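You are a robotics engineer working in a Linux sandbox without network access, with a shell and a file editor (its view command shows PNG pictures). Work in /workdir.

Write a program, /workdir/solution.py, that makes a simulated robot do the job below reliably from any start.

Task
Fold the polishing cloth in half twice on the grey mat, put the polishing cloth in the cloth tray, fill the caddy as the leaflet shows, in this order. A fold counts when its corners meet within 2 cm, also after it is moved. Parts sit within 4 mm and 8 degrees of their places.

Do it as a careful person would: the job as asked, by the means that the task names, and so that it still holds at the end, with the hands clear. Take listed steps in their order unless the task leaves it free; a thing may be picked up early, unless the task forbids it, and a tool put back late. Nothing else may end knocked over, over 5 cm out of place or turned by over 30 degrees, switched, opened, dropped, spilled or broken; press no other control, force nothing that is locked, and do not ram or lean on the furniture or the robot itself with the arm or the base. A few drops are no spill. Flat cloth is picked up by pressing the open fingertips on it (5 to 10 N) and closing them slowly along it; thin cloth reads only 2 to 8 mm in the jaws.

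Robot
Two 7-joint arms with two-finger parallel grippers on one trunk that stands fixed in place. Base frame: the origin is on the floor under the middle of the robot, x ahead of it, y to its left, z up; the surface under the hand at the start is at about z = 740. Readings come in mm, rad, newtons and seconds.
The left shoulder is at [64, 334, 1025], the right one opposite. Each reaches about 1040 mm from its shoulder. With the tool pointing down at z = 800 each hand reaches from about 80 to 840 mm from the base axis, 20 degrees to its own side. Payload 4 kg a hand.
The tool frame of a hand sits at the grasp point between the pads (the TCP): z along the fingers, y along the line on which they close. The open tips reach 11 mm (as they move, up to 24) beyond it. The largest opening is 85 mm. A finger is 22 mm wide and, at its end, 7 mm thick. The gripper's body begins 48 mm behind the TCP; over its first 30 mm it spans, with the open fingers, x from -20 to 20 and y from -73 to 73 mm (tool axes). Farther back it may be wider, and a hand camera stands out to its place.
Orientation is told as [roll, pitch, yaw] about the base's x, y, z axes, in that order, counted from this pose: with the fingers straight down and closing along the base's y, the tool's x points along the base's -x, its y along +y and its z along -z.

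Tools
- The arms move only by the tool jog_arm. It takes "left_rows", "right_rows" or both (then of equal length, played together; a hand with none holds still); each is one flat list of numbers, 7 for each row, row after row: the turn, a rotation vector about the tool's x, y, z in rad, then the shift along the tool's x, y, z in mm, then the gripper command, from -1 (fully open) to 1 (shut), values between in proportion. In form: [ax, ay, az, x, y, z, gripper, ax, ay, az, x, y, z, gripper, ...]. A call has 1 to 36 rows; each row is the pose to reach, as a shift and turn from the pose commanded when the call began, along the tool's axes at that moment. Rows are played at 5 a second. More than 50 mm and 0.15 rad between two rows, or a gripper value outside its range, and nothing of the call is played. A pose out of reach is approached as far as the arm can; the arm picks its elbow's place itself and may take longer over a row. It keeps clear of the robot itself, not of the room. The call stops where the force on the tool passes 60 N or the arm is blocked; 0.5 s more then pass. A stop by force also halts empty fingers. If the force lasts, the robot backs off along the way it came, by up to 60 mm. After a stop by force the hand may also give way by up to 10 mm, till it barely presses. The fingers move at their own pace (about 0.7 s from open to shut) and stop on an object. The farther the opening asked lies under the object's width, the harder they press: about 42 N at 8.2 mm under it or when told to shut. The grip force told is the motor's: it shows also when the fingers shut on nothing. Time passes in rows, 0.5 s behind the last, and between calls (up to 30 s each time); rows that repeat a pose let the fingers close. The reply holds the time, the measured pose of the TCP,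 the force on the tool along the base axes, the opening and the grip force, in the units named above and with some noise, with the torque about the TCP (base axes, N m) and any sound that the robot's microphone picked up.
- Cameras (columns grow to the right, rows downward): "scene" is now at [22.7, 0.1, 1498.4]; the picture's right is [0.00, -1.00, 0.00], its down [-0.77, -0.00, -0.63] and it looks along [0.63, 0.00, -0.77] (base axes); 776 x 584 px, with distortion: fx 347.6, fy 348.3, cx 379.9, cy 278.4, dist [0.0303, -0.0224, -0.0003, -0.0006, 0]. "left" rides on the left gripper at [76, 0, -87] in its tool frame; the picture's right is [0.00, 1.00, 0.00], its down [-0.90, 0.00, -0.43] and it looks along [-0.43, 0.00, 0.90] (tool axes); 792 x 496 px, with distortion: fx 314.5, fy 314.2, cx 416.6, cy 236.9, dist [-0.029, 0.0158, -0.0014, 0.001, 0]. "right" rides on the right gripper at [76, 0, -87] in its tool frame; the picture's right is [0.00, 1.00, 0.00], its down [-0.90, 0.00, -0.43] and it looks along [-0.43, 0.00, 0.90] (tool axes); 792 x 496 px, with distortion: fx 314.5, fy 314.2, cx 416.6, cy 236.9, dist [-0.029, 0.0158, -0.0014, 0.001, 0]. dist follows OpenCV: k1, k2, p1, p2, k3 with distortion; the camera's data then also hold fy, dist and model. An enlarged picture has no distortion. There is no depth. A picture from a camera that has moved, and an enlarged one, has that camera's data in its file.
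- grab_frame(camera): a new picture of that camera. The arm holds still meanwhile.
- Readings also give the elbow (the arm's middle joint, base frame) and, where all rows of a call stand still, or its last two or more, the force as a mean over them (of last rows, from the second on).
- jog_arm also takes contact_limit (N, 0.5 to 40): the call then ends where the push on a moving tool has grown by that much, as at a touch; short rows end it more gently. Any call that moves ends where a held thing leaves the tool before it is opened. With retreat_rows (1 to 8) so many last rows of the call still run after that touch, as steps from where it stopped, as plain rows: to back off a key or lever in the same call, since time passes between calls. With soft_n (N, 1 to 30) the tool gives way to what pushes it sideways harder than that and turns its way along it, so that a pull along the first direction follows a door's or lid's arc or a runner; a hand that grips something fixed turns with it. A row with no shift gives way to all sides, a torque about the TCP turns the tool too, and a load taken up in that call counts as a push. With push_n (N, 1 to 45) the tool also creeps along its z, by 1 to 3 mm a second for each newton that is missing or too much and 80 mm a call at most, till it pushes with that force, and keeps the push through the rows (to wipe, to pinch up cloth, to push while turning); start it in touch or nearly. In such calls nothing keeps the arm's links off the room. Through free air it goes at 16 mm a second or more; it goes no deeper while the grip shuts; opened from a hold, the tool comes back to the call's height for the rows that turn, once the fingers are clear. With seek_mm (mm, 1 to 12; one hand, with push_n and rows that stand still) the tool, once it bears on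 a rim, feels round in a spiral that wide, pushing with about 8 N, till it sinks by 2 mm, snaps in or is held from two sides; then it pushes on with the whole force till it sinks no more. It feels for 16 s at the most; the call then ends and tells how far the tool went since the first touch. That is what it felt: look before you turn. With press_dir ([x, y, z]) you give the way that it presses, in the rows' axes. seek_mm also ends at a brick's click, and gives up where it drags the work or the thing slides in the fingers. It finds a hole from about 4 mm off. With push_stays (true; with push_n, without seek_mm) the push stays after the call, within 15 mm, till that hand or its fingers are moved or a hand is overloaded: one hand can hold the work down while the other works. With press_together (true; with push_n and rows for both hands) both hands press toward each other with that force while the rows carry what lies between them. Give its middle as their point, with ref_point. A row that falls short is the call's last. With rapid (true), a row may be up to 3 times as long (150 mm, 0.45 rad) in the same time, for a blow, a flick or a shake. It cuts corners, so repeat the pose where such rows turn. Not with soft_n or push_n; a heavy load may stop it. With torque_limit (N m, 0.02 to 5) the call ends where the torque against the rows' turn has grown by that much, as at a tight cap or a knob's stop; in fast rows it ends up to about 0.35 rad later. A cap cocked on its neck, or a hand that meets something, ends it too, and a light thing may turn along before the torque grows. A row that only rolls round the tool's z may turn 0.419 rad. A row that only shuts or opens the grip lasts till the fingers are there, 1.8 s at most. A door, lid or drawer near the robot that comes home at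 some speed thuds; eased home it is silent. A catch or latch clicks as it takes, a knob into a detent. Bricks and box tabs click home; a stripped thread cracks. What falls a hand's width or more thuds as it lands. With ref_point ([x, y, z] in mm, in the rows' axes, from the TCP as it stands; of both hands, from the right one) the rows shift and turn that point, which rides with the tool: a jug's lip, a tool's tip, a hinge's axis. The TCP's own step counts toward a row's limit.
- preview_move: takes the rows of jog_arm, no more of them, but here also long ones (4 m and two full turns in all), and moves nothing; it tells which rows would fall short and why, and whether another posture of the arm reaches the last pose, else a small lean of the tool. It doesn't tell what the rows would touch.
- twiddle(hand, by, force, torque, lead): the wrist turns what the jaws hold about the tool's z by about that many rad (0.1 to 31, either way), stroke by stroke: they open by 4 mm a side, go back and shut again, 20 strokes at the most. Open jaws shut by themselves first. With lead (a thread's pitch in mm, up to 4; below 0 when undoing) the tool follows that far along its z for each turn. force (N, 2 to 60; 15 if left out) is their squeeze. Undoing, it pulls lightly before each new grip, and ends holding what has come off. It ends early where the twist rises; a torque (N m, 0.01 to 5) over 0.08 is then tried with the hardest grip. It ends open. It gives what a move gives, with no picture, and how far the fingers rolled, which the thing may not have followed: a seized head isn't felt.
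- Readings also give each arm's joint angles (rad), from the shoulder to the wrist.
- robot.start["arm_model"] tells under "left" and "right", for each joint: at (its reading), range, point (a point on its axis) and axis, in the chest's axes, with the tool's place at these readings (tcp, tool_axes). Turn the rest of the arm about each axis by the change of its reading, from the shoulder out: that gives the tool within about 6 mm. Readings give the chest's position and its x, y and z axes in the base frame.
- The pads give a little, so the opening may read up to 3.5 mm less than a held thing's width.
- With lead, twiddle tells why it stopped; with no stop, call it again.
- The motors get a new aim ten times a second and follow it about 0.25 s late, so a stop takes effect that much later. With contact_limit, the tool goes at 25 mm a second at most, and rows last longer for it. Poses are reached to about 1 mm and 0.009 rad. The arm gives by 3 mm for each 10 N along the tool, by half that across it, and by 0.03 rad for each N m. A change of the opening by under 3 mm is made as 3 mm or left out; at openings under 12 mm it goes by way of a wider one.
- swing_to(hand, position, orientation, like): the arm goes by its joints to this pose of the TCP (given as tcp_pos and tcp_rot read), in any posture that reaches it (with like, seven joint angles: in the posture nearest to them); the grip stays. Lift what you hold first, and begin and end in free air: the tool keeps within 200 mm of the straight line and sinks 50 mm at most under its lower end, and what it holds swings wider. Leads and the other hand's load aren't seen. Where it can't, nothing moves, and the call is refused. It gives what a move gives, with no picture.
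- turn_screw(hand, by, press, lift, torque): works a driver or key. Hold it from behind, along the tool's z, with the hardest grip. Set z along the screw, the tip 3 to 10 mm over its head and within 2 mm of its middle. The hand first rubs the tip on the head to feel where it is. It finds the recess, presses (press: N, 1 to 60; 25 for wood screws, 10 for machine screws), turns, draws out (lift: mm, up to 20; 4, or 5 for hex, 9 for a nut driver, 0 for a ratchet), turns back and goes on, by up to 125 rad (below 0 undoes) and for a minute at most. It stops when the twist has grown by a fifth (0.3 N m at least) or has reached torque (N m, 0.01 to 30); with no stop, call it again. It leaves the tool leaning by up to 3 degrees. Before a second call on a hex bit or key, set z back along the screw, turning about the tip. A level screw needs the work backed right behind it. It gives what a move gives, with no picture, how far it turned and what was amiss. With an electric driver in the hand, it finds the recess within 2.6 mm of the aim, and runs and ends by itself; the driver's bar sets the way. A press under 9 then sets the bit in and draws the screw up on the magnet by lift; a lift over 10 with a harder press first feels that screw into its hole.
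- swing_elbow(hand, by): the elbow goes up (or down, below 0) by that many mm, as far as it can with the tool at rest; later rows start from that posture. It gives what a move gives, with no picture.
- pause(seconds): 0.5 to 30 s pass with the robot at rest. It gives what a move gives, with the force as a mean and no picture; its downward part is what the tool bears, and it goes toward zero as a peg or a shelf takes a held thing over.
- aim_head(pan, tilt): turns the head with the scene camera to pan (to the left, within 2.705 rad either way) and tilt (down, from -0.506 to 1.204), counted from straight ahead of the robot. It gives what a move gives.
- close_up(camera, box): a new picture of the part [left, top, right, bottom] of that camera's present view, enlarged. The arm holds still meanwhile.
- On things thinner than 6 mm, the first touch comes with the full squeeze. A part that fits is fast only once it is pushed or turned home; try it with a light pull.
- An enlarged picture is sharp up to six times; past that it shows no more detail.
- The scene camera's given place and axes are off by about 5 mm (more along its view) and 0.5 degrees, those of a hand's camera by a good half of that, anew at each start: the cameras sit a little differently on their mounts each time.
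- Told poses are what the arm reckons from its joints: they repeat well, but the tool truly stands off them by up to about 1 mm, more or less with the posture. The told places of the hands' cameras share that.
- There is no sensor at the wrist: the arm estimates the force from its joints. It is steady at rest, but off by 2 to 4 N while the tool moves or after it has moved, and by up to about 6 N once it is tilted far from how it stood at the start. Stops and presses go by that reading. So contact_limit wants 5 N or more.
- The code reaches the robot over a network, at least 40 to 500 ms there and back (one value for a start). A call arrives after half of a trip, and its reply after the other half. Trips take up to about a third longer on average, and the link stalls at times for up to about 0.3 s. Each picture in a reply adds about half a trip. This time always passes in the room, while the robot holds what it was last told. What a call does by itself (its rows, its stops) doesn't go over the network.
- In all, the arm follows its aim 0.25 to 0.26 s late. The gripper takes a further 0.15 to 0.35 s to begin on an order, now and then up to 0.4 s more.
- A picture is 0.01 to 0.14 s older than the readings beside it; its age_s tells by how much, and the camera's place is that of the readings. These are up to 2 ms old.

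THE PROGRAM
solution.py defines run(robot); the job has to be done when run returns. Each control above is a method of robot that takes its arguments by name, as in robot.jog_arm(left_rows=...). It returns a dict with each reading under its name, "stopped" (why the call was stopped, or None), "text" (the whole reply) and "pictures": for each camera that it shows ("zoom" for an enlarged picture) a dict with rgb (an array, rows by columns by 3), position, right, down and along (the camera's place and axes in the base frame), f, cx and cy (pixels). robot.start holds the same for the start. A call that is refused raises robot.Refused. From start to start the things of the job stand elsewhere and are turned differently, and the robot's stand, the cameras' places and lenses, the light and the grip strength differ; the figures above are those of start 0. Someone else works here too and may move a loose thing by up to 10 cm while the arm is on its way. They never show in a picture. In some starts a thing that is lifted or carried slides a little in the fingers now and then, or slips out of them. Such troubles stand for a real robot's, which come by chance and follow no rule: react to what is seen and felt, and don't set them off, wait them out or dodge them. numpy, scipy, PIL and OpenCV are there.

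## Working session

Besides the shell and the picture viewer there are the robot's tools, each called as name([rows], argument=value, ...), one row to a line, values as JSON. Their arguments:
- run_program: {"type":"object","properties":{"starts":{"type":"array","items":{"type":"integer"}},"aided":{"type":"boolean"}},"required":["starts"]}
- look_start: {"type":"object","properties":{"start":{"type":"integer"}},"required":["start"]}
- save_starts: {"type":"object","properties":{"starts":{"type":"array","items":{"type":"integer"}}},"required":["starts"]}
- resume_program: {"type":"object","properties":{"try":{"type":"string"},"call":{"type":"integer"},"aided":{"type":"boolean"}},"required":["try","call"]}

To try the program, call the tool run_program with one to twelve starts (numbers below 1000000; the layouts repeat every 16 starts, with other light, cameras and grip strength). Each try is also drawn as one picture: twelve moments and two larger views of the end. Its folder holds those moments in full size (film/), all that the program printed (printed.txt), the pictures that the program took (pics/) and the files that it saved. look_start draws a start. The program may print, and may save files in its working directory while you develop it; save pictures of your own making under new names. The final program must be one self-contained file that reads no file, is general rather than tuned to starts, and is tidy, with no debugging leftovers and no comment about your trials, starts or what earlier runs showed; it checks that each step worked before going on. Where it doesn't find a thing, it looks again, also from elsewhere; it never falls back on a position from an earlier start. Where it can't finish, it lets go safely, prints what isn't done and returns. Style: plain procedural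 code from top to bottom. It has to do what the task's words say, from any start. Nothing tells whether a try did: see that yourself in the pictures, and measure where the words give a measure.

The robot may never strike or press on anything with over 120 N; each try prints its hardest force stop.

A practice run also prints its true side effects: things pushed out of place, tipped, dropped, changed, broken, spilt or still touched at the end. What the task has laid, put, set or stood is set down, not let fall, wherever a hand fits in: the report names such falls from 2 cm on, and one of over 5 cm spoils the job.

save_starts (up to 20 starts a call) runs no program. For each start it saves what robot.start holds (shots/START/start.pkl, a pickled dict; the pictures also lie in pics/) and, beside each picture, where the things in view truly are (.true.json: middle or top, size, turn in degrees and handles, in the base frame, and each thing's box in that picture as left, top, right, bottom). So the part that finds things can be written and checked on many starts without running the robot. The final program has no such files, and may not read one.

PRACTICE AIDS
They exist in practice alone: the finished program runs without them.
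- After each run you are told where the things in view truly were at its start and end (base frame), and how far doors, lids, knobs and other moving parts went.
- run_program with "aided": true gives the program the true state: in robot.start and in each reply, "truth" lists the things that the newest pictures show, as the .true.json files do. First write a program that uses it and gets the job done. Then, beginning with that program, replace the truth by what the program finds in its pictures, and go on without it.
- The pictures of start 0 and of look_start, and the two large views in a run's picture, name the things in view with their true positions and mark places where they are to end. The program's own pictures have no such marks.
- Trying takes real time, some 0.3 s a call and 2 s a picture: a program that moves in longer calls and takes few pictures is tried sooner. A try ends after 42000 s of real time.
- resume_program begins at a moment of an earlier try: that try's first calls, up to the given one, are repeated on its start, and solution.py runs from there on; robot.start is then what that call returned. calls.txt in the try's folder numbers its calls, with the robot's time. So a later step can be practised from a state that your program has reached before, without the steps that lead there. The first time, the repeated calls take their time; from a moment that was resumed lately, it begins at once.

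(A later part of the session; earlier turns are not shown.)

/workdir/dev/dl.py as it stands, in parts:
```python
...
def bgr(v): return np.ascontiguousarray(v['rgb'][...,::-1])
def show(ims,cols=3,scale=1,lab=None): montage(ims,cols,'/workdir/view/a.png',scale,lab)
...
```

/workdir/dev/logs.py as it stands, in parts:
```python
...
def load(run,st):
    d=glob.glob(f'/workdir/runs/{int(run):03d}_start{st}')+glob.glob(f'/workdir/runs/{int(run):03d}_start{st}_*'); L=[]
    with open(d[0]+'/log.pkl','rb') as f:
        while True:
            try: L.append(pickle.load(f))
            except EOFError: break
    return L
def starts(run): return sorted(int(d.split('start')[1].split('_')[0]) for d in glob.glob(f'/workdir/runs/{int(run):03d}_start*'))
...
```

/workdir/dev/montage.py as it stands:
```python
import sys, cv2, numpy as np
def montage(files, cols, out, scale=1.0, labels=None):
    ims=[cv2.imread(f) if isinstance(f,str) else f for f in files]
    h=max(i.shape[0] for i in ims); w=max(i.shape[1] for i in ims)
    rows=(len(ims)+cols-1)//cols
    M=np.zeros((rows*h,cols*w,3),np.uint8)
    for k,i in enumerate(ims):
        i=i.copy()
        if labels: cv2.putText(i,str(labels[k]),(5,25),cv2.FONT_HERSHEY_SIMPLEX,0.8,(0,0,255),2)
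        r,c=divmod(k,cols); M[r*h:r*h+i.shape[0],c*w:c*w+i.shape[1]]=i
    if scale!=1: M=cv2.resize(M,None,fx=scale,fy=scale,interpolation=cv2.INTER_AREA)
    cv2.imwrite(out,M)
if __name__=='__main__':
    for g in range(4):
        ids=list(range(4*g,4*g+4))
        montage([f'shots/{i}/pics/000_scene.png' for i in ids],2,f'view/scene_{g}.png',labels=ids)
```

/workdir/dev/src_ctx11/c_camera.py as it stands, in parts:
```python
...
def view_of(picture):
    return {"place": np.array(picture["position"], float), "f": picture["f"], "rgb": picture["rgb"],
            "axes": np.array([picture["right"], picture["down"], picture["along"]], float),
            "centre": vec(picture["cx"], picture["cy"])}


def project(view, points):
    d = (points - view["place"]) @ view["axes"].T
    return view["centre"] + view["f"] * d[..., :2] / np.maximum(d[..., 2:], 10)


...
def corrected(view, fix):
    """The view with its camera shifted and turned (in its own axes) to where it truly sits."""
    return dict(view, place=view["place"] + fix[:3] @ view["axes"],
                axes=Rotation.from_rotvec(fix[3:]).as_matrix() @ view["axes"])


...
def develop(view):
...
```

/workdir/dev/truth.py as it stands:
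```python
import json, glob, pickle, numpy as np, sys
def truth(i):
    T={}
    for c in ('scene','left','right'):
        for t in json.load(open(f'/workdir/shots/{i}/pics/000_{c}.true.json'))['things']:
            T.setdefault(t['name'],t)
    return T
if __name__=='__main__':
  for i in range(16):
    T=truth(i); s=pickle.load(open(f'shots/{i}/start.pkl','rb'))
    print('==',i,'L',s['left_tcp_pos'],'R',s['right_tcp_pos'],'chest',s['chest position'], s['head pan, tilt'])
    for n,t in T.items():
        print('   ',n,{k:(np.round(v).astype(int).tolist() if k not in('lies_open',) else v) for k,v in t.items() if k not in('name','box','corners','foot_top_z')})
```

run_program(starts=[1344,1345,1346,1347,1348,1349,1352,1354,1355,1357,1358,1359], aided=true)

```text
start 1344: the program ran to its end; ended at 602 s after 305 calls; force stops 0; side effects: none; picture: runs/028_start1344/film.png
truly, at the start (base frame, mm): polishing cloth middle [626.0, -17.0, 757.0], its own corners [[721.0, -24.0, 747.0], [672.0, -97.0, 741.0], [537.0, -4.0, 741.0], [664.0, 80.0, 741.0]], 26% lying open; grey mat top [748.0, -35.0, 740.0], turned -90.0 degrees; tray top [618.0, 300.0, 744.0], turned -90.0 degrees; four-hole caddy middle [623.0, -223.0, 754.0], turned 147.0 degrees; cleaner bottle middle [902.0, -445.0, 796.0], turned 73.0 degrees; dust blower middle [618.0, -462.0, 804.0], turned 132.0 degrees; swab tube middle [542.0, -399.0, 782.0], turned 159.0 degrees; lens brush middle [465.0, -322.0, 748.0], turned 77.0 degrees; cloth tray middle [618.0, 300.0, 751.0], turned -90.0 degrees
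truly, at the end (base frame, mm): polishing cloth middle [608.0, 307.0, 750.0], its own corners [[532.0, 248.0, 751.0], [531.0, 236.0, 752.0], [527.0, 234.0, 746.0], [531.0, 242.0, 758.0]], 25% lying open; grey mat top [748.0, -35.0, 740.0], turned -90.0 degrees; tray top [618.0, 300.0, 744.0], turned -90.0 degrees; four-hole caddy middle [622.0, -221.0, 754.0], turned 147.0 degrees; cleaner bottle middle [581.0, -283.0, 801.0], turned 73.0 degrees; dust blower middle [613.0, -235.0, 809.0], turned 132.0 degrees; swab tube middle [642.0, -188.0, 787.0], turned -156.0 degrees; lens brush middle [668.0, -150.0, 808.0], turned -75.0 degrees; cloth tray middle [618.0, 300.0, 751.0], turned -90.0 degrees
spread 15.7
The cloth lies folded twice in the tray and the caddy is filled.

start 1345: the program ran to its end; ended at 612 s after 277 calls; force stops 0; side effects: none; picture: runs/028_start1345/film.png
truly, at the start (base frame, mm): polishing cloth middle [484.0, -39.0, 759.0], its own corners [[577.0, -45.0, 747.0], [541.0, -118.0, 747.0], [396.0, -44.0, 741.0], [453.0, 78.0, 741.0]], 27% lying open; grey mat top [648.0, -35.0, 740.0], turned -90.0 degrees; tray top [518.0, 300.0, 744.0], turned -90.0 degrees; four-hole caddy middle [572.0, -216.0, 754.0], turned -157.0 degrees; cleaner bottle middle [709.0, -330.0, 796.0], turned 71.0 degrees; dust blower middle [333.0, -321.0, 804.0], turned 40.0 degrees; swab tube middle [501.0, -363.0, 782.0], turned 31.0 degrees; lens brush middle [415.0, -286.0, 748.0], turned 94.0 degrees; cloth tray middle [518.0, 300.0, 751.0], turned -90.0 degrees; caddy leaflet middle [819.0, -48.0, 873.0], turned -109.0 degrees
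truly, at the end (base frame, mm): polishing cloth middle [515.0, 304.0, 748.0], its own corners [[439.0, 229.0, 749.0], [445.0, 225.0, 751.0], [441.0, 231.0, 745.0], [440.0, 235.0, 760.0]], 27% lying open; grey mat top [648.0, -35.0, 740.0], turned -90.0 degrees; tray top [518.0, 300.0, 744.0], turned -90.0 degrees; four-hole caddy middle [576.0, -219.0, 754.0], turned -156.0 degrees; cleaner bottle middle [608.0, -289.0, 801.0], turned 67.0 degrees; dust blower middle [583.0, -235.0, 809.0], turned 131.0 degrees; swab tube middle [561.0, -185.0, 787.0], turned -32.0 degrees; lens brush middle [542.0, -144.0, 808.0], turned -80.0 degrees; cloth tray middle [518.0, 300.0, 751.0], turned -90.0 degrees; scrap tray middle [588.0, 530.0, 754.0], turned -90.0 degrees
spread 15.6
The cloth lies folded twice in the tray and the caddy is filled.

start 1346: the program ran to its end; ended at 460 s after 222 calls; force stops 0; side effects: none; picture: runs/028_start1346/film.png
truly, at the start (base frame, mm): polishing cloth middle [443.0, 14.0, 758.0], its own corners [[539.0, 15.0, 746.0], [496.0, -63.0, 741.0], [356.0, 21.0, 741.0], [477.0, 101.0, 745.0]], 26% lying open; grey mat top [648.0, -35.0, 740.0], turned -90.0 degrees; tray top [518.0, 300.0, 744.0], turned -90.0 degrees; four-hole caddy middle [623.0, -371.0, 754.0], turned -38.0 degrees; cleaner bottle middle [471.0, -281.0, 796.0], turned 3.0 degrees; dust blower middle [493.0, -415.0, 804.0], turned 100.0 degrees; swab tube middle [567.0, -108.0, 782.0], turned -89.0 degrees; lens brush middle [423.0, -219.0, 748.0], turned 91.0 degrees; cloth tray middle [518.0, 300.0, 751.0], turned -90.0 degrees; caddy leaflet middle [827.0, -75.0, 873.0], turned -89.0 degrees
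truly, at the end (base frame, mm): polishing cloth middle [522.0, 313.0, 749.0], its own corners [[455.0, 224.0, 747.0], [453.0, 250.0, 754.0], [457.0, 233.0, 754.0], [455.0, 229.0, 745.0]], 26% lying open; grey mat top [648.0, -35.0, 740.0], turned -90.0 degrees; tray top [518.0, 300.0, 744.0], turned -90.0 degrees; four-hole caddy middle [623.0, -371.0, 754.0], turned -38.0 degrees; cleaner bottle middle [504.0, -310.0, 796.0], turned 3.0 degrees; dust blower middle [493.0, -415.0, 804.0], turned 100.0 degrees; swab tube middle [342.0, -291.0, 782.0], turned -90.0 degrees; lens brush middle [401.0, -251.0, 748.0], turned 0.0 degrees; cloth tray middle [518.0, 300.0, 751.0], turned -90.0 degrees; scrap tray middle [588.0, 530.0, 754.0], turned -90.0 degrees
spread 27.0
Stopped because the right elbow would come too near the wall. Not done: fill the caddy.

start 1347: the program ran to its end; ended at 574 s after 316 calls; force stops 0; side effects: none; picture: runs/028_start1347/film.png
truly, at the start (base frame, mm): polishing cloth middle [644.0, -39.0, 760.0], its own corners [[731.0, -46.0, 746.0], [662.0, -112.0, 741.0], [558.0, -4.0, 741.0], [709.0, 45.0, 743.0]], 24% lying open; grey mat top [748.0, -35.0, 740.0], turned -90.0 degrees; tray top [618.0, 300.0, 744.0], turned -90.0 degrees; four-hole caddy middle [678.0, -294.0, 754.0], turned -92.0 degrees; cleaner bottle middle [596.0, -136.0, 796.0], turned -25.0 degrees; dust blower middle [868.0, -440.0, 804.0], turned 87.0 degrees; swab tube middle [712.0, -376.0, 782.0], turned -160.0 degrees; lens brush middle [493.0, -279.0, 748.0], turned 68.0 degrees; cloth tray middle [618.0, 300.0, 751.0], turned -90.0 degrees
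truly, at the end (base frame, mm): polishing cloth middle [613.0, 311.0, 748.0], its own corners [[528.0, 238.0, 756.0], [528.0, 241.0, 753.0], [530.0, 237.0, 745.0], [648.0, 373.0, 758.0]], 26% lying open; grey mat top [748.0, -35.0, 740.0], turned -90.0 degrees; tray top [618.0, 300.0, 744.0], turned -90.0 degrees; four-hole caddy middle [679.0, -293.0, 754.0], turned -92.0 degrees; cleaner bottle middle [755.0, -295.0, 801.0], turned -25.0 degrees; dust blower middle [696.0, -294.0, 809.0], turned 132.0 degrees; swab tube middle [640.0, -292.0, 787.0], turned -146.0 degrees; lens brush middle [594.0, -290.0, 808.0], turned -46.0 degrees; cloth tray middle [618.0, 300.0, 751.0], turned -90.0 degrees
spread 180.6
The cloth lies folded twice in the tray and the caddy is filled.

start 1348: the program ran to its end; ended at 615 s after 310 calls; force stops 0; side effects: none; picture: runs/028_start1348/film.png
truly, at the start (base frame, mm): polishing cloth middle [616.0, -192.0, 761.0], its own corners [[698.0, -164.0, 752.0], [664.0, -240.0, 741.0], [502.0, -212.0, 741.0], [618.0, -86.0, 741.0]], 24% lying open; grey mat top [798.0, -135.0, 740.0], turned -90.0 degrees; tray top [668.0, 200.0, 744.0], turned -90.0 degrees; four-hole caddy middle [624.0, -451.0, 754.0], turned 1.0 degrees; cleaner bottle middle [797.0, -432.0, 796.0], turned -145.0 degrees; dust blower middle [705.0, -439.0, 804.0], turned -94.0 degrees; swab tube middle [510.0, -555.0, 782.0], turned -35.0 degrees; lens brush middle [530.0, -341.0, 748.0], turned 62.0 degrees
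truly, at the end (base frame, mm): polishing cloth middle [660.0, 210.0, 749.0], its own corners [[575.0, 156.0, 745.0], [596.0, 134.0, 754.0], [586.0, 136.0, 745.0], [583.0, 146.0, 758.0]], 26% lying open; grey mat top [798.0, -135.0, 740.0], turned -90.0 degrees; tray top [668.0, 200.0, 744.0], turned -90.0 degrees; four-hole caddy middle [623.0, -450.0, 754.0], turned 1.0 degrees; cleaner bottle middle [622.0, -375.0, 801.0], turned -100.0 degrees; dust blower middle [623.0, -433.0, 809.0], turned -124.0 degrees; swab tube middle [625.0, -489.0, 787.0], turned -10.0 degrees; lens brush middle [625.0, -535.0, 808.0], turned -75.0 degrees
spread 31.7
The cloth lies folded twice in the tray and the caddy is filled.

start 1349: the program ran to its end; ended at 1032 s after 516 calls; force stops 0; side effects: none; picture: runs/028_start1349/film.png
truly, at the start (base frame, mm): polishing cloth middle [625.0, -4.0, 758.0], its own corners [[704.0, 17.0, 750.0], [672.0, -60.0, 741.0], [512.0, -16.0, 741.0], [623.0, 120.0, 741.0]], 24% lying open; grey mat top [748.0, -35.0, 740.0], turned -90.0 degrees; tray top [618.0, 300.0, 744.0], turned -90.0 degrees; four-hole caddy middle [684.0, -239.0, 754.0], turned -132.0 degrees; cleaner bottle middle [594.0, -427.0, 796.0], turned -114.0 degrees; dust blower middle [781.0, -407.0, 804.0], turned -48.0 degrees; swab tube middle [467.0, -383.0, 782.0], turned 51.0 degrees; lens brush middle [528.0, -268.0, 748.0], turned 121.0 degrees
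truly, at the end (base frame, mm): polishing cloth middle [618.0, 297.0, 750.0], its own corners [[550.0, 226.0, 745.0], [550.0, 229.0, 759.0], [537.0, 237.0, 761.0], [548.0, 225.0, 746.0]], 25% lying open; grey mat top [748.0, -35.0, 740.0], turned -90.0 degrees; tray top [618.0, 300.0, 744.0], turned -90.0 degrees; four-hole caddy middle [684.0, -239.0, 754.0], turned -132.0 degrees; cleaner bottle middle [740.0, -289.0, 801.0], turned -69.0 degrees; dust blower middle [696.0, -251.0, 809.0], turned -51.0 degrees; swab tube middle [656.0, -213.0, 787.0], turned 21.0 degrees; lens brush middle [621.0, -183.0, 807.0], turned -75.0 degrees; cloth tray middle [618.0, 300.0, 751.0], turned -90.0 degrees
spread 23.4
The cloth lies folded twice in the tray and the caddy is filled.

start 1352: the program ran to its end; ended at 732 s after 329 calls; force stops 0; side effects: none; picture: runs/028_start1352/film.png
truly, at the start (base frame, mm): polishing cloth middle [412.0, -34.0, 760.0], its own corners [[500.0, -40.0, 747.0], [452.0, -116.0, 741.0], [325.0, -32.0, 741.0], [425.0, 73.0, 741.0]], 24% lying open; grey mat top [598.0, -85.0, 740.0], turned -90.0 degrees; tray top [468.0, 250.0, 744.0], turned -90.0 degrees; four-hole caddy middle [412.0, -268.0, 754.0], turned 172.0 degrees; cleaner bottle middle [476.0, -525.0, 796.0], turned -143.0 degrees; dust blower middle [633.0, -353.0, 804.0], turned -52.0 degrees; swab tube middle [603.0, -209.0, 782.0], turned 22.0 degrees; lens brush middle [318.0, -409.0, 748.0], turned 84.0 degrees; caddy leaflet middle [789.0, -287.0, 873.0], turned -89.0 degrees; cloth tray middle [468.0, 250.0, 751.0], turned -90.0 degrees
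truly, at the end (base frame, mm): polishing cloth middle [457.0, 241.0, 749.0], its own corners [[373.0, 185.0, 750.0], [379.0, 171.0, 753.0], [376.0, 169.0, 747.0], [375.0, 179.0, 756.0]], 26% lying open; grey mat top [598.0, -85.0, 740.0], turned -90.0 degrees; tray top [468.0, 250.0, 744.0], turned -90.0 degrees; four-hole caddy middle [415.0, -267.0, 754.0], turned 172.0 degrees; cleaner bottle middle [405.0, -341.0, 801.0], turned -158.0 degrees; dust blower middle [412.0, -284.0, 809.0], turned -67.0 degrees; swab tube middle [419.0, -228.0, 787.0], turned 97.0 degrees; lens brush middle [426.0, -183.0, 808.0], turned -105.0 degrees; cloth tray middle [468.0, 250.0, 751.0], turned -90.0 degrees; scrap tray middle [538.0, 480.0, 754.0], turned -90.0 degrees; controller faceplate middle [498.0, 685.0, 761.0], turned -90.0 degrees; game controller middle [474.0, 685.0, 751.0], turned -90.0 degrees
spread 16.6
The cloth lies folded twice in the tray and the caddy is filled.

start 1354: the program ran to its end; ended at 510 s after 254 calls; force stops 0; side effects: none; picture: runs/028_start1354/film.png
truly, at the start (base frame, mm): polishing cloth middle [512.0, 8.0, 758.0], its own corners [[602.0, 45.0, 748.0], [571.0, -37.0, 741.0], [412.0, -29.0, 741.0], [502.0, 107.0, 745.0]], 27% lying open; grey mat top [698.0, -35.0, 740.0], turned -90.0 degrees; tray top [568.0, 300.0, 744.0], turned -90.0 degrees; four-hole caddy middle [621.0, -320.0, 754.0], turned -100.0 degrees; cleaner bottle middle [534.0, -412.0, 796.0], turned 64.0 degrees; dust blower middle [741.0, -466.0, 804.0], turned -146.0 degrees; swab tube middle [559.0, -151.0, 782.0], turned 5.0 degrees; lens brush middle [467.0, -383.0, 748.0], turned 84.0 degrees; cloth tray middle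 [568.0, 300.0, 751.0], turned -90.0 degrees
truly, at the end (base frame, mm): polishing cloth middle [570.0, 313.0, 748.0], its own corners [[489.0, 239.0, 752.0], [491.0, 236.0, 752.0], [487.0, 235.0, 745.0], [613.0, 374.0, 760.0]], 25% lying open; grey mat top [698.0, -35.0, 740.0], turned -90.0 degrees; tray top [568.0, 300.0, 744.0], turned -90.0 degrees; four-hole caddy middle [621.0, -319.0, 754.0], turned -100.0 degrees; cleaner bottle middle [697.0, -331.0, 801.0], turned 64.0 degrees; dust blower middle [638.0, -323.0, 809.0], turned -100.0 degrees; swab tube middle [585.0, -314.0, 787.0], turned 5.0 degrees; lens brush middle [539.0, -305.0, 808.0], turned -45.0 degrees; cloth tray middle [568.0, 300.0, 751.0], turned -90.0 degrees; scrap tray middle [638.0, 530.0, 754.0], turned -90.0 degrees
spread 188.2
The cloth lies folded twice in the tray and the caddy is filled.

start 1355: the program ran to its end; ended at 530 s after 259 calls; force stops 0; side effects: none; picture: runs/028_start1355/film.png
truly, at the start (base frame, mm): polishing cloth middle [580.0, -143.0, 759.0], its own corners [[667.0, -138.0, 748.0], [622.0, -206.0, 741.0], [493.0, -136.0, 741.0], [590.0, -27.0, 741.0]], 23% lying open; grey mat top [748.0, -85.0, 740.0], turned -90.0 degrees; tray top [618.0, 250.0, 744.0], turned -90.0 degrees; four-hole caddy middle [676.0, -361.0, 754.0], turned 83.0 degrees; cleaner bottle middle [447.0, -476.0, 796.0], turned 16.0 degrees; dust blower middle [660.0, -467.0, 804.0], turned 33.0 degrees; swab tube middle [569.0, -499.0, 782.0], turned -175.0 degrees; lens brush middle [504.0, -390.0, 748.0], turned 84.0 degrees; cloth tray middle [618.0, 250.0, 751.0], turned -90.0 degrees
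truly, at the end (base frame, mm): polishing cloth middle [614.0, 253.0, 748.0], its own corners [[537.0, 181.0, 752.0], [542.0, 180.0, 750.0], [541.0, 183.0, 745.0], [537.0, 183.0, 761.0]], 26% lying open; grey mat top [748.0, -85.0, 740.0], turned -90.0 degrees; tray top [618.0, 250.0, 744.0], turned -90.0 degrees; four-hole caddy middle [676.0, -361.0, 754.0], turned 83.0 degrees; cleaner bottle middle [600.0, -351.0, 801.0], turned 17.0 degrees; dust blower middle [659.0, -360.0, 809.0], turned -6.0 degrees; swab tube middle [713.0, -365.0, 787.0], turned -100.0 degrees; lens brush middle [760.0, -372.0, 808.0], turned -104.0 degrees; cloth tray middle [618.0, 250.0, 751.0], turned -90.0 degrees
spread 16.5
The cloth lies folded twice in the tray and the caddy is filled.

start 1357: the program ran to its end; ended at 989 s after 537 calls; force stops 0; side effects: cl tray was pushed out of place; picture: runs/028_start1357/film.png
truly, at the start (base frame, mm): polishing cloth middle [519.0, -161.0, 759.0], its own corners [[606.0, -150.0, 752.0], [582.0, -222.0, 742.0], [439.0, -176.0, 741.0], [517.0, -57.0, 742.0]], 24% lying open; grey mat top [698.0, -135.0, 740.0], turned -90.0 degrees; tray top [568.0, 200.0, 744.0], turned -90.0 degrees; four-hole caddy middle [619.0, -433.0, 754.0], turned -78.0 degrees; cleaner bottle middle [652.0, -546.0, 796.0], turned 134.0 degrees; dust blower middle [486.0, -547.0, 804.0], turned -171.0 degrees; swab tube middle [551.0, -285.0, 782.0], turned -48.0 degrees; lens brush middle [405.0, -412.0, 748.0], turned 71.0 degrees; cloth tray middle [568.0, 200.0, 751.0], turned -90.0 degrees
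truly, at the end (base frame, mm): polishing cloth middle [551.0, -115.0, 748.0], its own corners [[428.0, 44.0, 758.0], [626.0, -13.0, 747.0], [632.0, -278.0, 744.0], [428.0, -243.0, 741.0]], 74% lying open; grey mat top [698.0, -135.0, 740.0], turned -90.0 degrees; tray top [539.0, 41.0, 744.0], turned -7.0 degrees; four-hole caddy middle [619.0, -434.0, 754.0], turned -78.0 degrees; cleaner bottle middle [791.0, -510.0, 796.0], turned 179.0 degrees; dust blower middle [486.0, -547.0, 804.0], turned -171.0 degrees; swab tube middle [473.0, -393.0, 782.0], turned -48.0 degrees; lens brush middle [430.0, -472.0, 748.0], turned 0.0 degrees; scrap tray middle [638.0, 430.0, 754.0], turned -90.0 degrees; new thumb stick middle [595.0, 612.0, 766.0], turned -90.0 degrees; game controller middle [574.0, 635.0, 751.0], turned -90.0 degrees; controller faceplate middle [598.0, 635.0, 761.0], turned -90.0 degrees; new thumb stick middle [595.0, 658.0, 766.0], turned -90.0 degrees
Stopped because there is no place to put the dust blower. Not done: fold the cloth twice and put it in the tray; put the caddy back; fill the caddy.

start 1358: the program ran to its end; ended at 665 s after 310 calls; force stops 0; side effects: none; picture: runs/028_start1358/film.png
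truly, at the start (base frame, mm): polishing cloth middle [563.0, -33.0, 759.0], its own corners [[649.0, -15.0, 743.0], [618.0, -108.0, 742.0], [484.0, -33.0, 741.0], [527.0, 88.0, 741.0]], 28% lying open; grey mat top [698.0, -85.0, 740.0], turned -90.0 degrees; tray top [568.0, 250.0, 744.0], turned -90.0 degrees; four-hole caddy middle [666.0, -342.0, 754.0], turned 112.0 degrees; cleaner bottle middle [579.0, -507.0, 796.0], turned 113.0 degrees; dust blower middle [503.0, -362.0, 804.0], turned 32.0 degrees; swab tube middle [458.0, -501.0, 782.0], turned 83.0 degrees; lens brush middle [427.0, -301.0, 748.0], turned 107.0 degrees; cloth tray middle [568.0, 250.0, 751.0], turned -90.0 degrees
truly, at the end (base frame, mm): polishing cloth middle [562.0, 255.0, 748.0], its own corners [[493.0, 174.0, 750.0], [487.0, 182.0, 745.0], [487.0, 181.0, 759.0], [489.0, 179.0, 757.0]], 26% lying open; grey mat top [698.0, -85.0, 740.0], turned -90.0 degrees; tray top [568.0, 250.0, 744.0], turned -90.0 degrees; four-hole caddy middle [666.0, -341.0, 754.0], turned 111.0 degrees; cleaner bottle middle [596.0, -368.0, 801.0], turned 113.0 degrees; dust blower middle [649.0, -347.0, 809.0], turned -28.0 degrees; swab tube middle [702.0, -326.0, 787.0], turned 37.0 degrees; lens brush middle [744.0, -311.0, 808.0], turned -4.0 degrees; cloth tray middle [568.0, 250.0, 751.0], turned -90.0 degrees; scrap tray middle [638.0, 480.0, 754.0], turned -90.0 degrees; new thumb stick middle [595.0, 662.0, 766.0], turned -90.0 degrees
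spread 14.0
The cloth lies folded twice in the tray and the caddy is filled.

start 1359: the program ran to its end; ended at 623 s after 316 calls; force stops 0; side effects: none; picture: runs/028_start1359/film.png
truly, at the start (base frame, mm): polishing cloth middle [548.0, -62.0, 758.0], its own corners [[627.0, -19.0, 746.0], [628.0, -106.0, 741.0], [474.0, -89.0, 741.0], [516.0, 40.0, 743.0]], 24% lying open; grey mat top [698.0, -35.0, 740.0], turned -90.0 degrees; tray top [568.0, 300.0, 744.0], turned -90.0 degrees; four-hole caddy middle [602.0, -316.0, 754.0], turned -89.0 degrees; cleaner bottle middle [510.0, -247.0, 796.0], turned -87.0 degrees; dust blower middle [711.0, -158.0, 804.0], turned -52.0 degrees; swab tube middle [657.0, -406.0, 782.0], turned 143.0 degrees; lens brush middle [438.0, -262.0, 748.0], turned 96.0 degrees; cloth tray middle [568.0, 300.0, 751.0], turned -90.0 degrees
truly, at the end (base frame, mm): polishing cloth middle [564.0, 311.0, 748.0], its own corners [[486.0, 237.0, 753.0], [484.0, 239.0, 752.0], [480.0, 237.0, 745.0], [592.0, 357.0, 751.0]], 25% lying open; grey mat top [698.0, -35.0, 740.0], turned -90.0 degrees; tray top [568.0, 300.0, 744.0], turned -90.0 degrees; four-hole caddy middle [602.0, -316.0, 754.0], turned -89.0 degrees; cleaner bottle middle [679.0, -314.0, 801.0], turned -87.0 degrees; dust blower middle [620.0, -316.0, 809.0], turned -41.0 degrees; swab tube middle [565.0, -317.0, 787.0], turned 143.0 degrees; lens brush middle [519.0, -318.0, 807.0], turned -58.0 degrees; cloth tray middle [568.0, 300.0, 751.0], turned -90.0 degrees; scrap tray middle [638.0, 530.0, 754.0], turned -90.0 degrees
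spread 164.3
The cloth lies folded twice in the tray and the caddy is filled.
```

```bash
cd /workdir; for s in 1347 1354 1359; do echo == $s; awk '/^#/{n=$1; next} /^(K|P |error|FAILED|square|depth|W [23]|rub)/{print n, substr($0,1,230)}' runs/028_start$s/out.txt; done
```

```text
== 1347
#89 K flat [[261,161,49],[263,-118,59],[6,-159,3],[-17,154,1]] 69.00 411.80
#101 P l 2 [-28,131,7] [-8,151] err [-2.43,-0.15,1] [-1.43,0.85] mem [-13,0] rel [[-19,-19,5],[17,-316,5],[6,-310,0],[0,0,0]] [0, 3] 316
#101 P r 2 [12,-169,7] [-2,-163] err [1.57,-3.15,1] [-0.93,-2.65] mem [5.57,0.35] rel [[-25,291,5],[11,-6,5],[0,0,0],[-6,310,0]] [1, 2] 316
#101 errors [21,8,0] [-13,1,0]
#101 rub left [83,118,0] [28,2,-0]
#104 rub left [15,115,0] [-0.33,4.15,0] right [30,-148,0] [-13,-1,0]
#113 P l 2 [-5,152,7] [-5,151] err [-4.43,1.85,4] [1.57,0.85] mem [-1.43,0.85] rel [[6,0,2],[7,-307,11],[1,-310,0],[0,0,0]] [0, 3] 310
#113 P r 2 [-7,-163,7] [-2,-163] err [-6.93,-6.15,-5] [4.07,-2.65] mem [4.07,-2.65] rel [[5,310,2],[6,3,11],[0,0,0],[-1,310,0]] [1, 2] 310
#113 errors [1,-13,0] [5.48,-5.48,0]
#113 rub right [101,-132,0] [6.51,0.53,-0]
#116 rub right [17,-141,0] [1,-10,-0]
#125 P l 2 [-16,141,7] [-8,151] err [-2.93,1.85,5] [-2.43,0.85] mem [0.57,0.85] rel [[-7,-11,1],[15,-318,10],[0,-310,0],[0,0,0]] [0, 3] 319
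#125 P r 2 [14,-175,7] [-6,-163] err [4.57,-6.65,-4] [-0.43,-2.65] mem [4.07,-2.65] rel [[-7,299,1],[15,-8,10],[0,0,0],[0,310,0]] [1, 2] 319
#125 errors [8,-2,0] [-20,6,0]
#125 rub left [96,128,0] [11,1,-0]
#128 rub left [14,123,0] [-0.34,4.17,0] right [32,-153,0] [-19,-2,0]
#137 P l 2 [-9,148,7] [-8,148] err [-0.93,2.35,4] [-2.43,-1.65] mem [-2.43,0.85] rel [[-2,-4,2],[-3,-311,11],[-11,-308,0],[0,0,0]] [0, 3] 311
#137 P r 2 [-18,-162,7] [-6,-162] err [-9,-1,-5] [11,-4] mem [11,-5] rel [[9,304,2],[8,-3,11],[0,0,0],[11,308,0]] [1, 2] 311
#137 errors [1,-12,0] [12,-6,0]
#137 rub right [90,-131,0] [15,1,-0]
#140 rub right [12,-139,0] [1,-11,-0]
#149 P l 2 [-16,136,6] [-7,151] err [-1.93,1.35,3] [-1.93,0.85] mem [-3.43,-1.65] rel [[-9,-15,2],[13,-323,10],[-11,-314,0],[0,0,0]] [0, 3] 323
#149 P r 2 [12,-180,7] [-17,-166] err [3.57,-6.65,-4] [-0.93,-1.65] mem [10,2] rel [[2,299,2],[24,-9,10],[0,0,0],[11,314,0]] [1, 2] 323
#149 errors [10,3,0] [-28,8,0]
#149 rub left [96,123,0] [13,1,-0]
#152 rub left [16,119,0] [-1,8,0] right [30,-158,0] [-27,-2,0]
#161 P l 2 [-7,147,7] [-6,152] err [-2.43,2.35,4] [-1.93,0.85] mem [-2.93,-0.15] rel [[-1,-6,2],[-15,-312,11],[-21,-312,0],[0,0,0]] [0, 3] 313
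#161 P r 2 [-14,-171,7] [-26,-164] err [5,-10,-5] [-0.93,-2.65] mem [8,-5] rel [[20,306,2],[6,0,11],[0,0,0],[21,312,0]] [1, 2] 313
#161 errors [2,-7,0] [-12,1,0]
#161 K once [[-5,145,3],[-19,-161,12],[-25,-161,1],[-4,151,1]] 18.00 312.70
#163 depth 151.29
#166 W 2 4.80
#170 W 2 10.90
#186 P r 4 [-22,-165,13] [-22,-164] err [-115,-120,1] [3.57,-2.65] mem [0.07,-2.65] rel [[4,-2,10],[1,2,8],[0,0,0],[119,116,11]] [3, 2] 167
#186 error [-1.38,3.37,0]
#186 K twice [[-22,-163,11],[-25,-159,9],[-26,-161,1],[93,-45,12]] 26.00 166.50
#190 square [161,165] 394.64 220.30
#193 W 3 7.10
#200 square [162,170] -21.58 -47.48
#204 P l 4 [83,253,16] [76,260] err [-112,-140,-3] [-1.93,-0.65] mem [-0.43,0.35] rel [[6,-6,11],[3,0,8],[0,0,0],[117,132,14]] [3, 2] 177
#204 error [-5,9,0]
#204 rub left [98,371,4] [-0,11,0]
#207 rub left [103,284,4] [-4.88,-0.08,0]
#217 P l 4 [78,253,17] [76,260] err [-117,-141,-2] [-1.93,-1.15] mem [-1.93,-0.65] rel [[2,-6,10],[1,0,7],[0,0,0],[117,133,14]] [3, 2] 180
#217 error [-0,9,0]
#217 rub left [94,371,4] [-0,11,0]
#227 P l 4 [74,260,17] [76,260] err [-121,-137,-1] [-1.93,-0.65] mem [-1.93,-0.65] rel [[-2,1,11],[-2,4,8],[0,0,0],[118,136,13]] [3, 2] 181
#227 error [3.47,2.53,0]
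#231 square [168,159] -11.17 -51.49
#231 K tray [[75,262,16],[75,265,13],[77,261,5],[195,397,18]] 30.00 180.60
== 1354
#69 K flat [[262,138,61],[262,-134,61],[-6,-154,6],[-11,156,1]] 67.00 402.80
#81 P l 2 [-10,134,7] [-6,157] err [0.3,0.24,-2] [-1.2,0.74] mem [-8,-2] rel [[-5,-23,8],[8,-322,10],[-9,-312,0],[0,0,0]] [0, 3] 322
#81 P r 2 [-7,-158,7] [-14,-155] err [-10,8,-4] [-0.2,0.24] mem [7,2] rel [[4,289,8],[17,-10,10],[0,0,0],[9,312,0]] [1, 2] 322
#81 errors [4,12,0] [-7,-3,0]
#81 rub left [100,114,0] [5.14,0.1,-0]
#84 rub left [14,114,0] [-0,7,0] right [12,-138,0] [-7,-1,0]
#93 P l 2 [-11,138,7] [-6,157] err [-0.7,-0.76,-2] [-1.2,0.74] mem [-1.2,0.74] rel [[-5,-18,8],[3,-321,11],[-11,-312,0],[0,0,0]] [0, 3] 321
#93 P r 2 [-10,-158,7] [-16,-155] err [-8,7,-5] [0.3,0.74] mem [1.8,0.24] rel [[6,294,8],[14,-9,11],[0,0,0],[11,312,0]] [1, 2] 321
#93 errors [5,8,0] [-5.38,-3,0]
#93 K once [[-10,139,9],[-2,-164,12],[-16,-155,1],[-5,157,1]] 18.00 321.20
#95 depth 148.39
#98 W 2 8.30
#102 W 2 11.50
#116 P r 4 [-18,-152,11] [-15,-155] err [-130,-109,-3] [0.8,0.24] mem [0.3,0.74] rel [[-2,5,4],[7,-5,8],[0,0,0],[128,113,13]] [3, 2] 171
#116 error [4.06,-1.06,0]
#116 K twice [[-18,-150,5],[-9,-160,9],[-16,-155,1],[112,-42,14]] 26.00 171.20
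#120 square [162,170] 390.33 220.47
#123 W 3 4.80
#130 square [161,172] -25.70 -47.19
#134 P l 4 [91,252,17] [83,256] err [-119,-141,-3] [-1.2,-0.26] mem [2.3,1.24] rel [[9,-1,8],[8,-3,7],[0,0,0],[126,137,15]] [3, 2] 187
#134 error [-6,6,0]
#134 rub left [108,370,4] [0,7,0]
#137 rub left [112,279,4] [-6,0.01,0]
#147 P l 4 [85,259,15] [84,255] err [-125,-136,-5] [-0.2,-1.26] mem [-1.2,-0.26] rel [[2,4,7],[4,1,7],[0,0,0],[126,139,15]] [3, 2] 188
#147 error [-0.5,-1,0]
#151 square [161,169] -21.94 -48.06
#151 K tray [[86,261,12],[88,258,12],[84,257,5],[210,396,20]] 23.00 188.20
== 1359
#110 K flat [[263,193,53],[262,-111,59],[3,-161,1],[-29,154,1]] 70.00 442.30
#122 P l 2 [-22,136,7] [-22,136] err [0.53,-0.62,-4] [-12,-18] mem [-23,-1] rel [[-13,-17,10],[16,-320,10],[-2,-316,0],[0,0,0]] [0, 3] 321
#122 P r 2 [-4,-165,7] [-13,-164] err [-10,2,-4] [-1.97,-1.62] mem [13,3] rel [[-11,299,10],[18,-4,10],[0,0,0],[2,316,0]] [1, 2] 321
#122 errors [1,-12,0] [-9,-5,0]
#122 rub right [14,-143,0] [-8,-10,0]
#131 P l 2 [-42,131,7] [-11,155] err [-0.47,1.38,0] [-1.47,1.38] mem [-12,-18] rel [[-32,-24,6],[9,-328,9],[-3,-317,0],[0,0,0]] [0, 3] 328
#131 P r 2 [-7,-173,7] [-14,-165] err [-6.47,1.88,-3] [-1.97,-1.12] mem [-0.97,-0.62] rel [[-29,293,6],[12,-11,9],[0,0,0],[3,317,0]] [1, 2] 328
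#131 errors [32,12,0] [-6.85,2.04,0]
#131 rub left [70,121,0] [43,5,-0]
#134 rub left [14,117,0] [-0.66,6.04,0] right [11,-151,0] [-6.55,-0.71,0]
#143 P l 2 [0,156,7] [-10,155] err [-0.47,1.38,-1] [-0.97,1.88] mem [-1.47,1.38] rel [[10,1,7],[0,-311,10],[-6,-315,0],[0,0,0]] [0, 3] 316
#143 P r 2 [-12,-165,7] [-12,-165] err [-3,-7,-4] [3.03,-3.12] mem [1.03,-3.12] rel [[16,316,7],[6,4,10],[0,0,0],[6,315,0]] [1, 2] 316
#143 errors [-9,-12,0] [0.65,-5.96,0]
#143 rub left [22,138,0] [-10,-1,0] right [6,-143,0] [1,-10,-0]
#152 P l 2 [-11,152,7] [-10,152] err [-0.47,1.88,0] [-0.97,-1.12] mem [-0.97,1.88] rel [[-1,-3,6],[1,-316,10],[-6,-315,0],[0,0,0]] [0, 3] 316
#152 P r 2 [-13,-165,7] [-12,-165] err [-4.47,-2.12,-4] [3.03,-3.12] mem [3.03,-3.12] rel [[5,312,6],[7,-1,10],[0,0,0],[6,315,0]] [1, 2] 316
#152 errors [2,-12,0] [1.15,-5.96,0]
#152 K once [[-10,150,7],[-8,-163,11],[-15,-162,1],[-9,153,1]] 11.00 316.20
#154 depth 151.05
#157 W 2 5.20
#161 W 2 10.70
#177 P r 4 [-16,-163,13] [-12,-163] err [-109,-119,-1] [3.03,-1.12] mem [3.03,-3.12] rel [[4,4,8],[1,3,7],[0,0,0],[108,118,13]] [3, 2] 160
#177 error [6.01,-0.01,0]
#177 rub right [102,-145,0] [7,-0,0]
#187 P r 4 [-16,-162,13] [-12,-162] err [-109,-120,0] [3.03,-0.62] mem [3.03,-3.12] rel [[3,4,8],[1,2,7],[0,0,0],[108,119,12]] [3, 2] 161
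#187 error [6.01,-0.51,0]
#187 K twice [[-12,-158,9],[-14,-160,8],[-15,-162,1],[93,-43,13]] 24.00 161.10
#191 square [156,170] 382.21 221.92
#194 W 3 4.40
#201 square [160,174] -22.25 -50.64
#205 P l 4 [82,258,17] [77,261] err [-105,-121,6] [-0.97,0.38] mem [0.03,0.88] rel [[7,-1,7],[4,1,7],[0,0,0],[110,118,6]] [3, 2] 161
#205 error [-3.49,4.99,0]
#205 rub left [100,375,4] [0.02,5.98,0]
#208 rub left [104,284,4] [-3.51,0.01,0]
#218 P l 4 [82,259,17] [77,260] err [-108,-122,6] [-0.97,-0.12] mem [-0.97,0.38] rel [[6,0,8],[4,2,7],[0,0,0],[112,120,6]] [3, 2] 164
#218 error [-2.99,3.99,0]
#222 square [161,173] -17.41 -51.49
#222 K tray [[84,260,13],[82,262,12],[78,260,5],[190,380,11]] 25.00 164.30
```

```bash
cd /workdir; cat dev/ov.py | head -30; for s in 1344 1345 1346 1348 1349 1352 1355 1358; do echo == $s; awk '/^#/{n=$1; next} /^(K |FAILED|W [23])/{printf "%s %s; ", n, substr($0,1,120)} END{print ""}' runs/028_start$s/out.txt; done
```

```text
# ov.py RUN[,RUN] ST[,ST] REGEX cols w [max] : marked pictures
exec(open('/workdir/dev/dl.py').read())
ims=[];lab=[]; W=int(sys.argv[5])
for run in sys.argv[1].split(','):
  for st in (starts(run) if sys.argv[2]=='all' else map(int,sys.argv[2].split(','))):
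    P=pics(run,st,sys.argv[3])
    if len(sys.argv)>6: P=eval('P['+sys.argv[6]+']')
    for e in P:
        v=VV(e); im=bgr(v).copy()
        for T in [t for t in e['r'].get('truth',[]) if t['name']=='polishing cloth']:
            for i,k in enumerate(np.array(T['own_corners'])):
                p=project(v,k).astype(int); cv2.circle(im,tuple(map(int,p)),5,(0,0,255),1); cv2.putText(im,str(i),(int(p[0])+6,int(p[1])+18),0,.7,(0,0,255),2)
        h,w=im.shape[:2]; c=min(w//2,int(h*.62)); im=im[:,w//2-c:w//2+c]
        ims.append(cv2.resize(im,(W,int(W/1.24)),interpolation=cv2.INTER_AREA)); lab.append(f"{run} {st} #{e['n']} {e['kw']['camera'][0]}")
show(ims,int(sys.argv[4]),1,lab)
== 1344
#72 K flat [[262,164,54],[264,-123,59],[9,-159,9],[-22,146,1]] 68.00 412.80; #108 K once [[-8,141,7],[12,-168,11],[0,-162,1],[-8,145,1]] 11.00 313.80; #113 W 2 4.90; #117 W 2 9.50; #143 K twice [[6,-159,8],[4,-166,7],[0,-162,1],[6,-163,13]] 27.00 13.50; #150 W 3 3.00; #195 K tray [[77,270,11],[76,258,12],[72,256,6],[76,264,18]] 31.00 15.70; 
== 1345
#93 K flat [[262,190,54],[263,-113,62],[-1,-159,1],[-32,154,1]] 69.00 440.20; #117 K once [[-14,143,7],[-5,-166,11],[-15,-161,1],[-13,155,1]] 17.00 321.30; #122 W 2 3.10; #126 W 2 4.30; #142 K twice [[-17,-158,4],[-9,-168,8],[-15,-161,1],[-10,-160,14]] 35.00 14.00; #149 W 3 5.90; #174 K tray [[44,251,9],[50,247,11],[46,253,5],[45,257,20]] 25.00 15.60; 
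== 1346
#108 K flat [[262,-174,61],[263,122,53],[-13,156,1],[-23,-154,1]] 69.00 433.70; #132 K once [[-20,-167,2],[-17,141,1],[-13,157,1],[-24,-154,1]] 16.00 324.10; #137 W 2 10.90; #141 W 2 3.10; #170 K twice [[-22,-166,2],[-31,-139,10],[-27,-149,13],[-25,-154,1]] 24.00 29.60; #177 W 3 7.50; #205 K tray [[60,245,7],[58,271,14],[62,254,14],[60,250,5]] 32.00 27.00; #210 FAILED fill_caddy the right elbow would come too near the wall; #211 FAILED fill_caddy the right elbow would come too near the wall; #212 FAILED fill_caddy the right elbow would come too near the wall; #213 FAILED fill_caddy the right elbow would come too near the wall; #214 FAILED fill_caddy the right elbow would come too near the wall; #215 FAILED fill_caddy the right elbow would come too near the wall; #216 FAILED fill_caddy the right elbow would come too near the wall; #217 FAILED fill_caddy the right elbow would come too near the wall; #218 FAILED fill_caddy the right elbow would come too near the wall; #219 FAILED fill_caddy the right elbow would come too near the wall; #220 FAILED fill_caddy the right elbow would come too near the wall; #221 FAILED fill_caddy the right elbow would come too near the wall; #221 FAILED attempt the right elbow would come too near the wall; #222 FAILED park the right elbow would come too near the wall; 
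== 1348
#79 K flat [[260,136,57],[261,-141,61],[-1,-155,1],[-8,148,1]] 67.00 399.40; #100 K once [[-5,130,7],[-5,-171,11],[-16,-160,1],[-2,147,1]] 11.00 318.20; #105 W 2 3.30; #109 W 2 3.70; #146 K twice [[-26,-153,3],[-6,-169,11],[-17,-159,1],[-21,-152,16]] 24.00 26.80; #153 W 3 3.30; #207 K tray [[72,278,5],[93,256,14],[83,258,5],[80,268,18]] 33.00 31.70; 
== 1349
#59 FAILED fold_cloth the cloth slipped; #163 K flat [[261,191,52],[262,-108,59],[-8,-156,2],[-31,149,9]] 66.00 441.90; #202 K once [[-17,124,9],[-58,-182,12],[-78,-165,2],[2,135,11]] 20.00 322.60; #207 W 2 3.20; #211 W 2 3.20; #214 FAILED fold_cloth the right elbow would come too near the wall; #308 K flat [[6,-151,1],[-8,151,7],[262,159,50],[261,-106,56]] 69.00 405.00; #338 K once [[-11,-156,1],[17,152,1],[23,137,6],[-10,-166,8]] 18.00 319.20; #343 W 2 3.60; #347 W 2 3.60; #374 K twice [[-12,-151,1],[-10,-157,16],[-24,-134,17],[-16,-150,1]] 25.00 26.90; #381 W 3 2.70; #406 K tray [[97,248,5],[97,251,19],[84,259,21],[95,247,6]] 29.00 23.40; 
== 1352
#103 K flat [[263,175,56],[263,-129,59],[-2,-167,9],[-27,144,1]] 67.00 435.20; #127 K once [[-11,137,10],[-7,-169,12],[-16,-170,2],[-8,144,1]] 12.00 314.10; #132 W 2 6.40; #136 W 2 5.30; #165 K twice [[-18,-167,8],[-13,-171,8],[-16,-170,2],[-17,-165,14]] 20.00 13.00; #172 W 3 2.80; #223 K tray [[4,259,10],[10,245,13],[7,243,7],[6,253,16]] 25.00 16.60; 
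== 1355
#58 K flat [[261,156,51],[259,-114,59],[-2,-157,8],[-28,154,1]] 68.00 411.10; #88 K once [[-24,142,2],[5,-165,11],[-8,-159,1],[-20,154,1]] 16.00 320.10; #93 W 2 3.70; #97 W 2 4.10; #123 K twice [[-5,-154,8],[-4,-160,8],[-10,-155,1],[-3,-159,17]] 30.00 17.90; #130 W 3 5.40; #158 K tray [[81,253,12],[86,252,10],[85,255,5],[81,255,21]] 26.00 16.50; 
== 1358
#46 FAILED fold_cloth the cloth slipped; #100 K flat [[263,-179,57],[-21,-147,1],[-13,156,1],[262,130,51]] 64.00 437.60; #121 K once [[-24,-162,12],[-28,-153,1],[-15,156,1],[-16,145,3]] 16.00 318.30; #126 W 2 12.10; #130 W 2 11.70; #169 K twice [[-26,-162,7],[-28,-155,1],[-30,-154,15],[-32,-145,13]] 22.00 19.00; #176 W 3 10.80; #214 K tray [[92,247,10],[86,255,5],[86,254,19],[88,252,17]] 26.00 14.00; 
```

```bash
cd /workdir; cat > dev/pv.py <<'EOF'
# pv.py RUN ST:N,ST:N.. | all  [filter expr] : peek pictures with truth (dots) and estimates (crosses)
exec(open('/workdir/dev/dl.py').read())
import pickle
def peeks(run,st):
    out=[]; L={e['n']:e for e in load(run,st) if 'pic' in e}
    try: f=open(f'/workdir/runs/{run}_start{st}/peeks.pkl','rb')
    except FileNotFoundError: return []
    while True:
        try: s=pickle.load(f)
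        except EOFError: break
        P=[L[n] for n in sorted(L) if n<=s['n'] and L[n]['kw'].get('camera')==s['hand']][-2:]
        s.update(st=st,run=run,pics=[(g['pic'],g['fix'][s['hand']]) for g in P]); out.append(s)
    return out
def views_of(s): return [develop(corrected(view_of(dict(p,rgb=cv2.imdecode(p['rgb'],1))),f)) for p,f in s['pics']]
def draw(s,v,r=45):
    im=bgr(v).copy(); px=lambda p: tuple(int(x) for x in project(v,p))
    for i,k in enumerate(s['k']): cv2.circle(im,px(k),4,(0,0,255) if i==s['want'][0] else (255,0,0) if i==s['want'][1] else (0,160,0),-1)
    cv2.drawMarker(im,px(s['top']),(0,0,255),1,18,2); cv2.drawMarker(im,px(s['low']),(255,0,0),1,18,2)
    return im[:,100:692]
if __name__=='__main__' and len(sys.argv)>2:
    run=sys.argv[1]; S=[]
    if sys.argv[2]=='all': S=[s for st in starts(run) for s in peeks(run,st) if eval(sys.argv[3])]
    else:
        for a in sys.argv[2].split(','):
            st,n=a.split(':'); S+=[s for s in peeks(run,int(st)) if s['n']==int(n.rstrip('lr')) and (n[-1].isdigit() or s['hand'][0]==n[-1])]
    show([draw(s,v) for s in S for v in views_of(s)],cols=4,scale=0.62,lab=[f"{s['st']}:{s['n']}{s['hand'][0]}" for s in S for _ in (0,1)])
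EOF
python3 dev/pv.py 028 1347:113r,1347:125r,1347:137r,1347:161r,1354:93r,1359:122r,1347:186,1354:116
```

```text
(no output)
```

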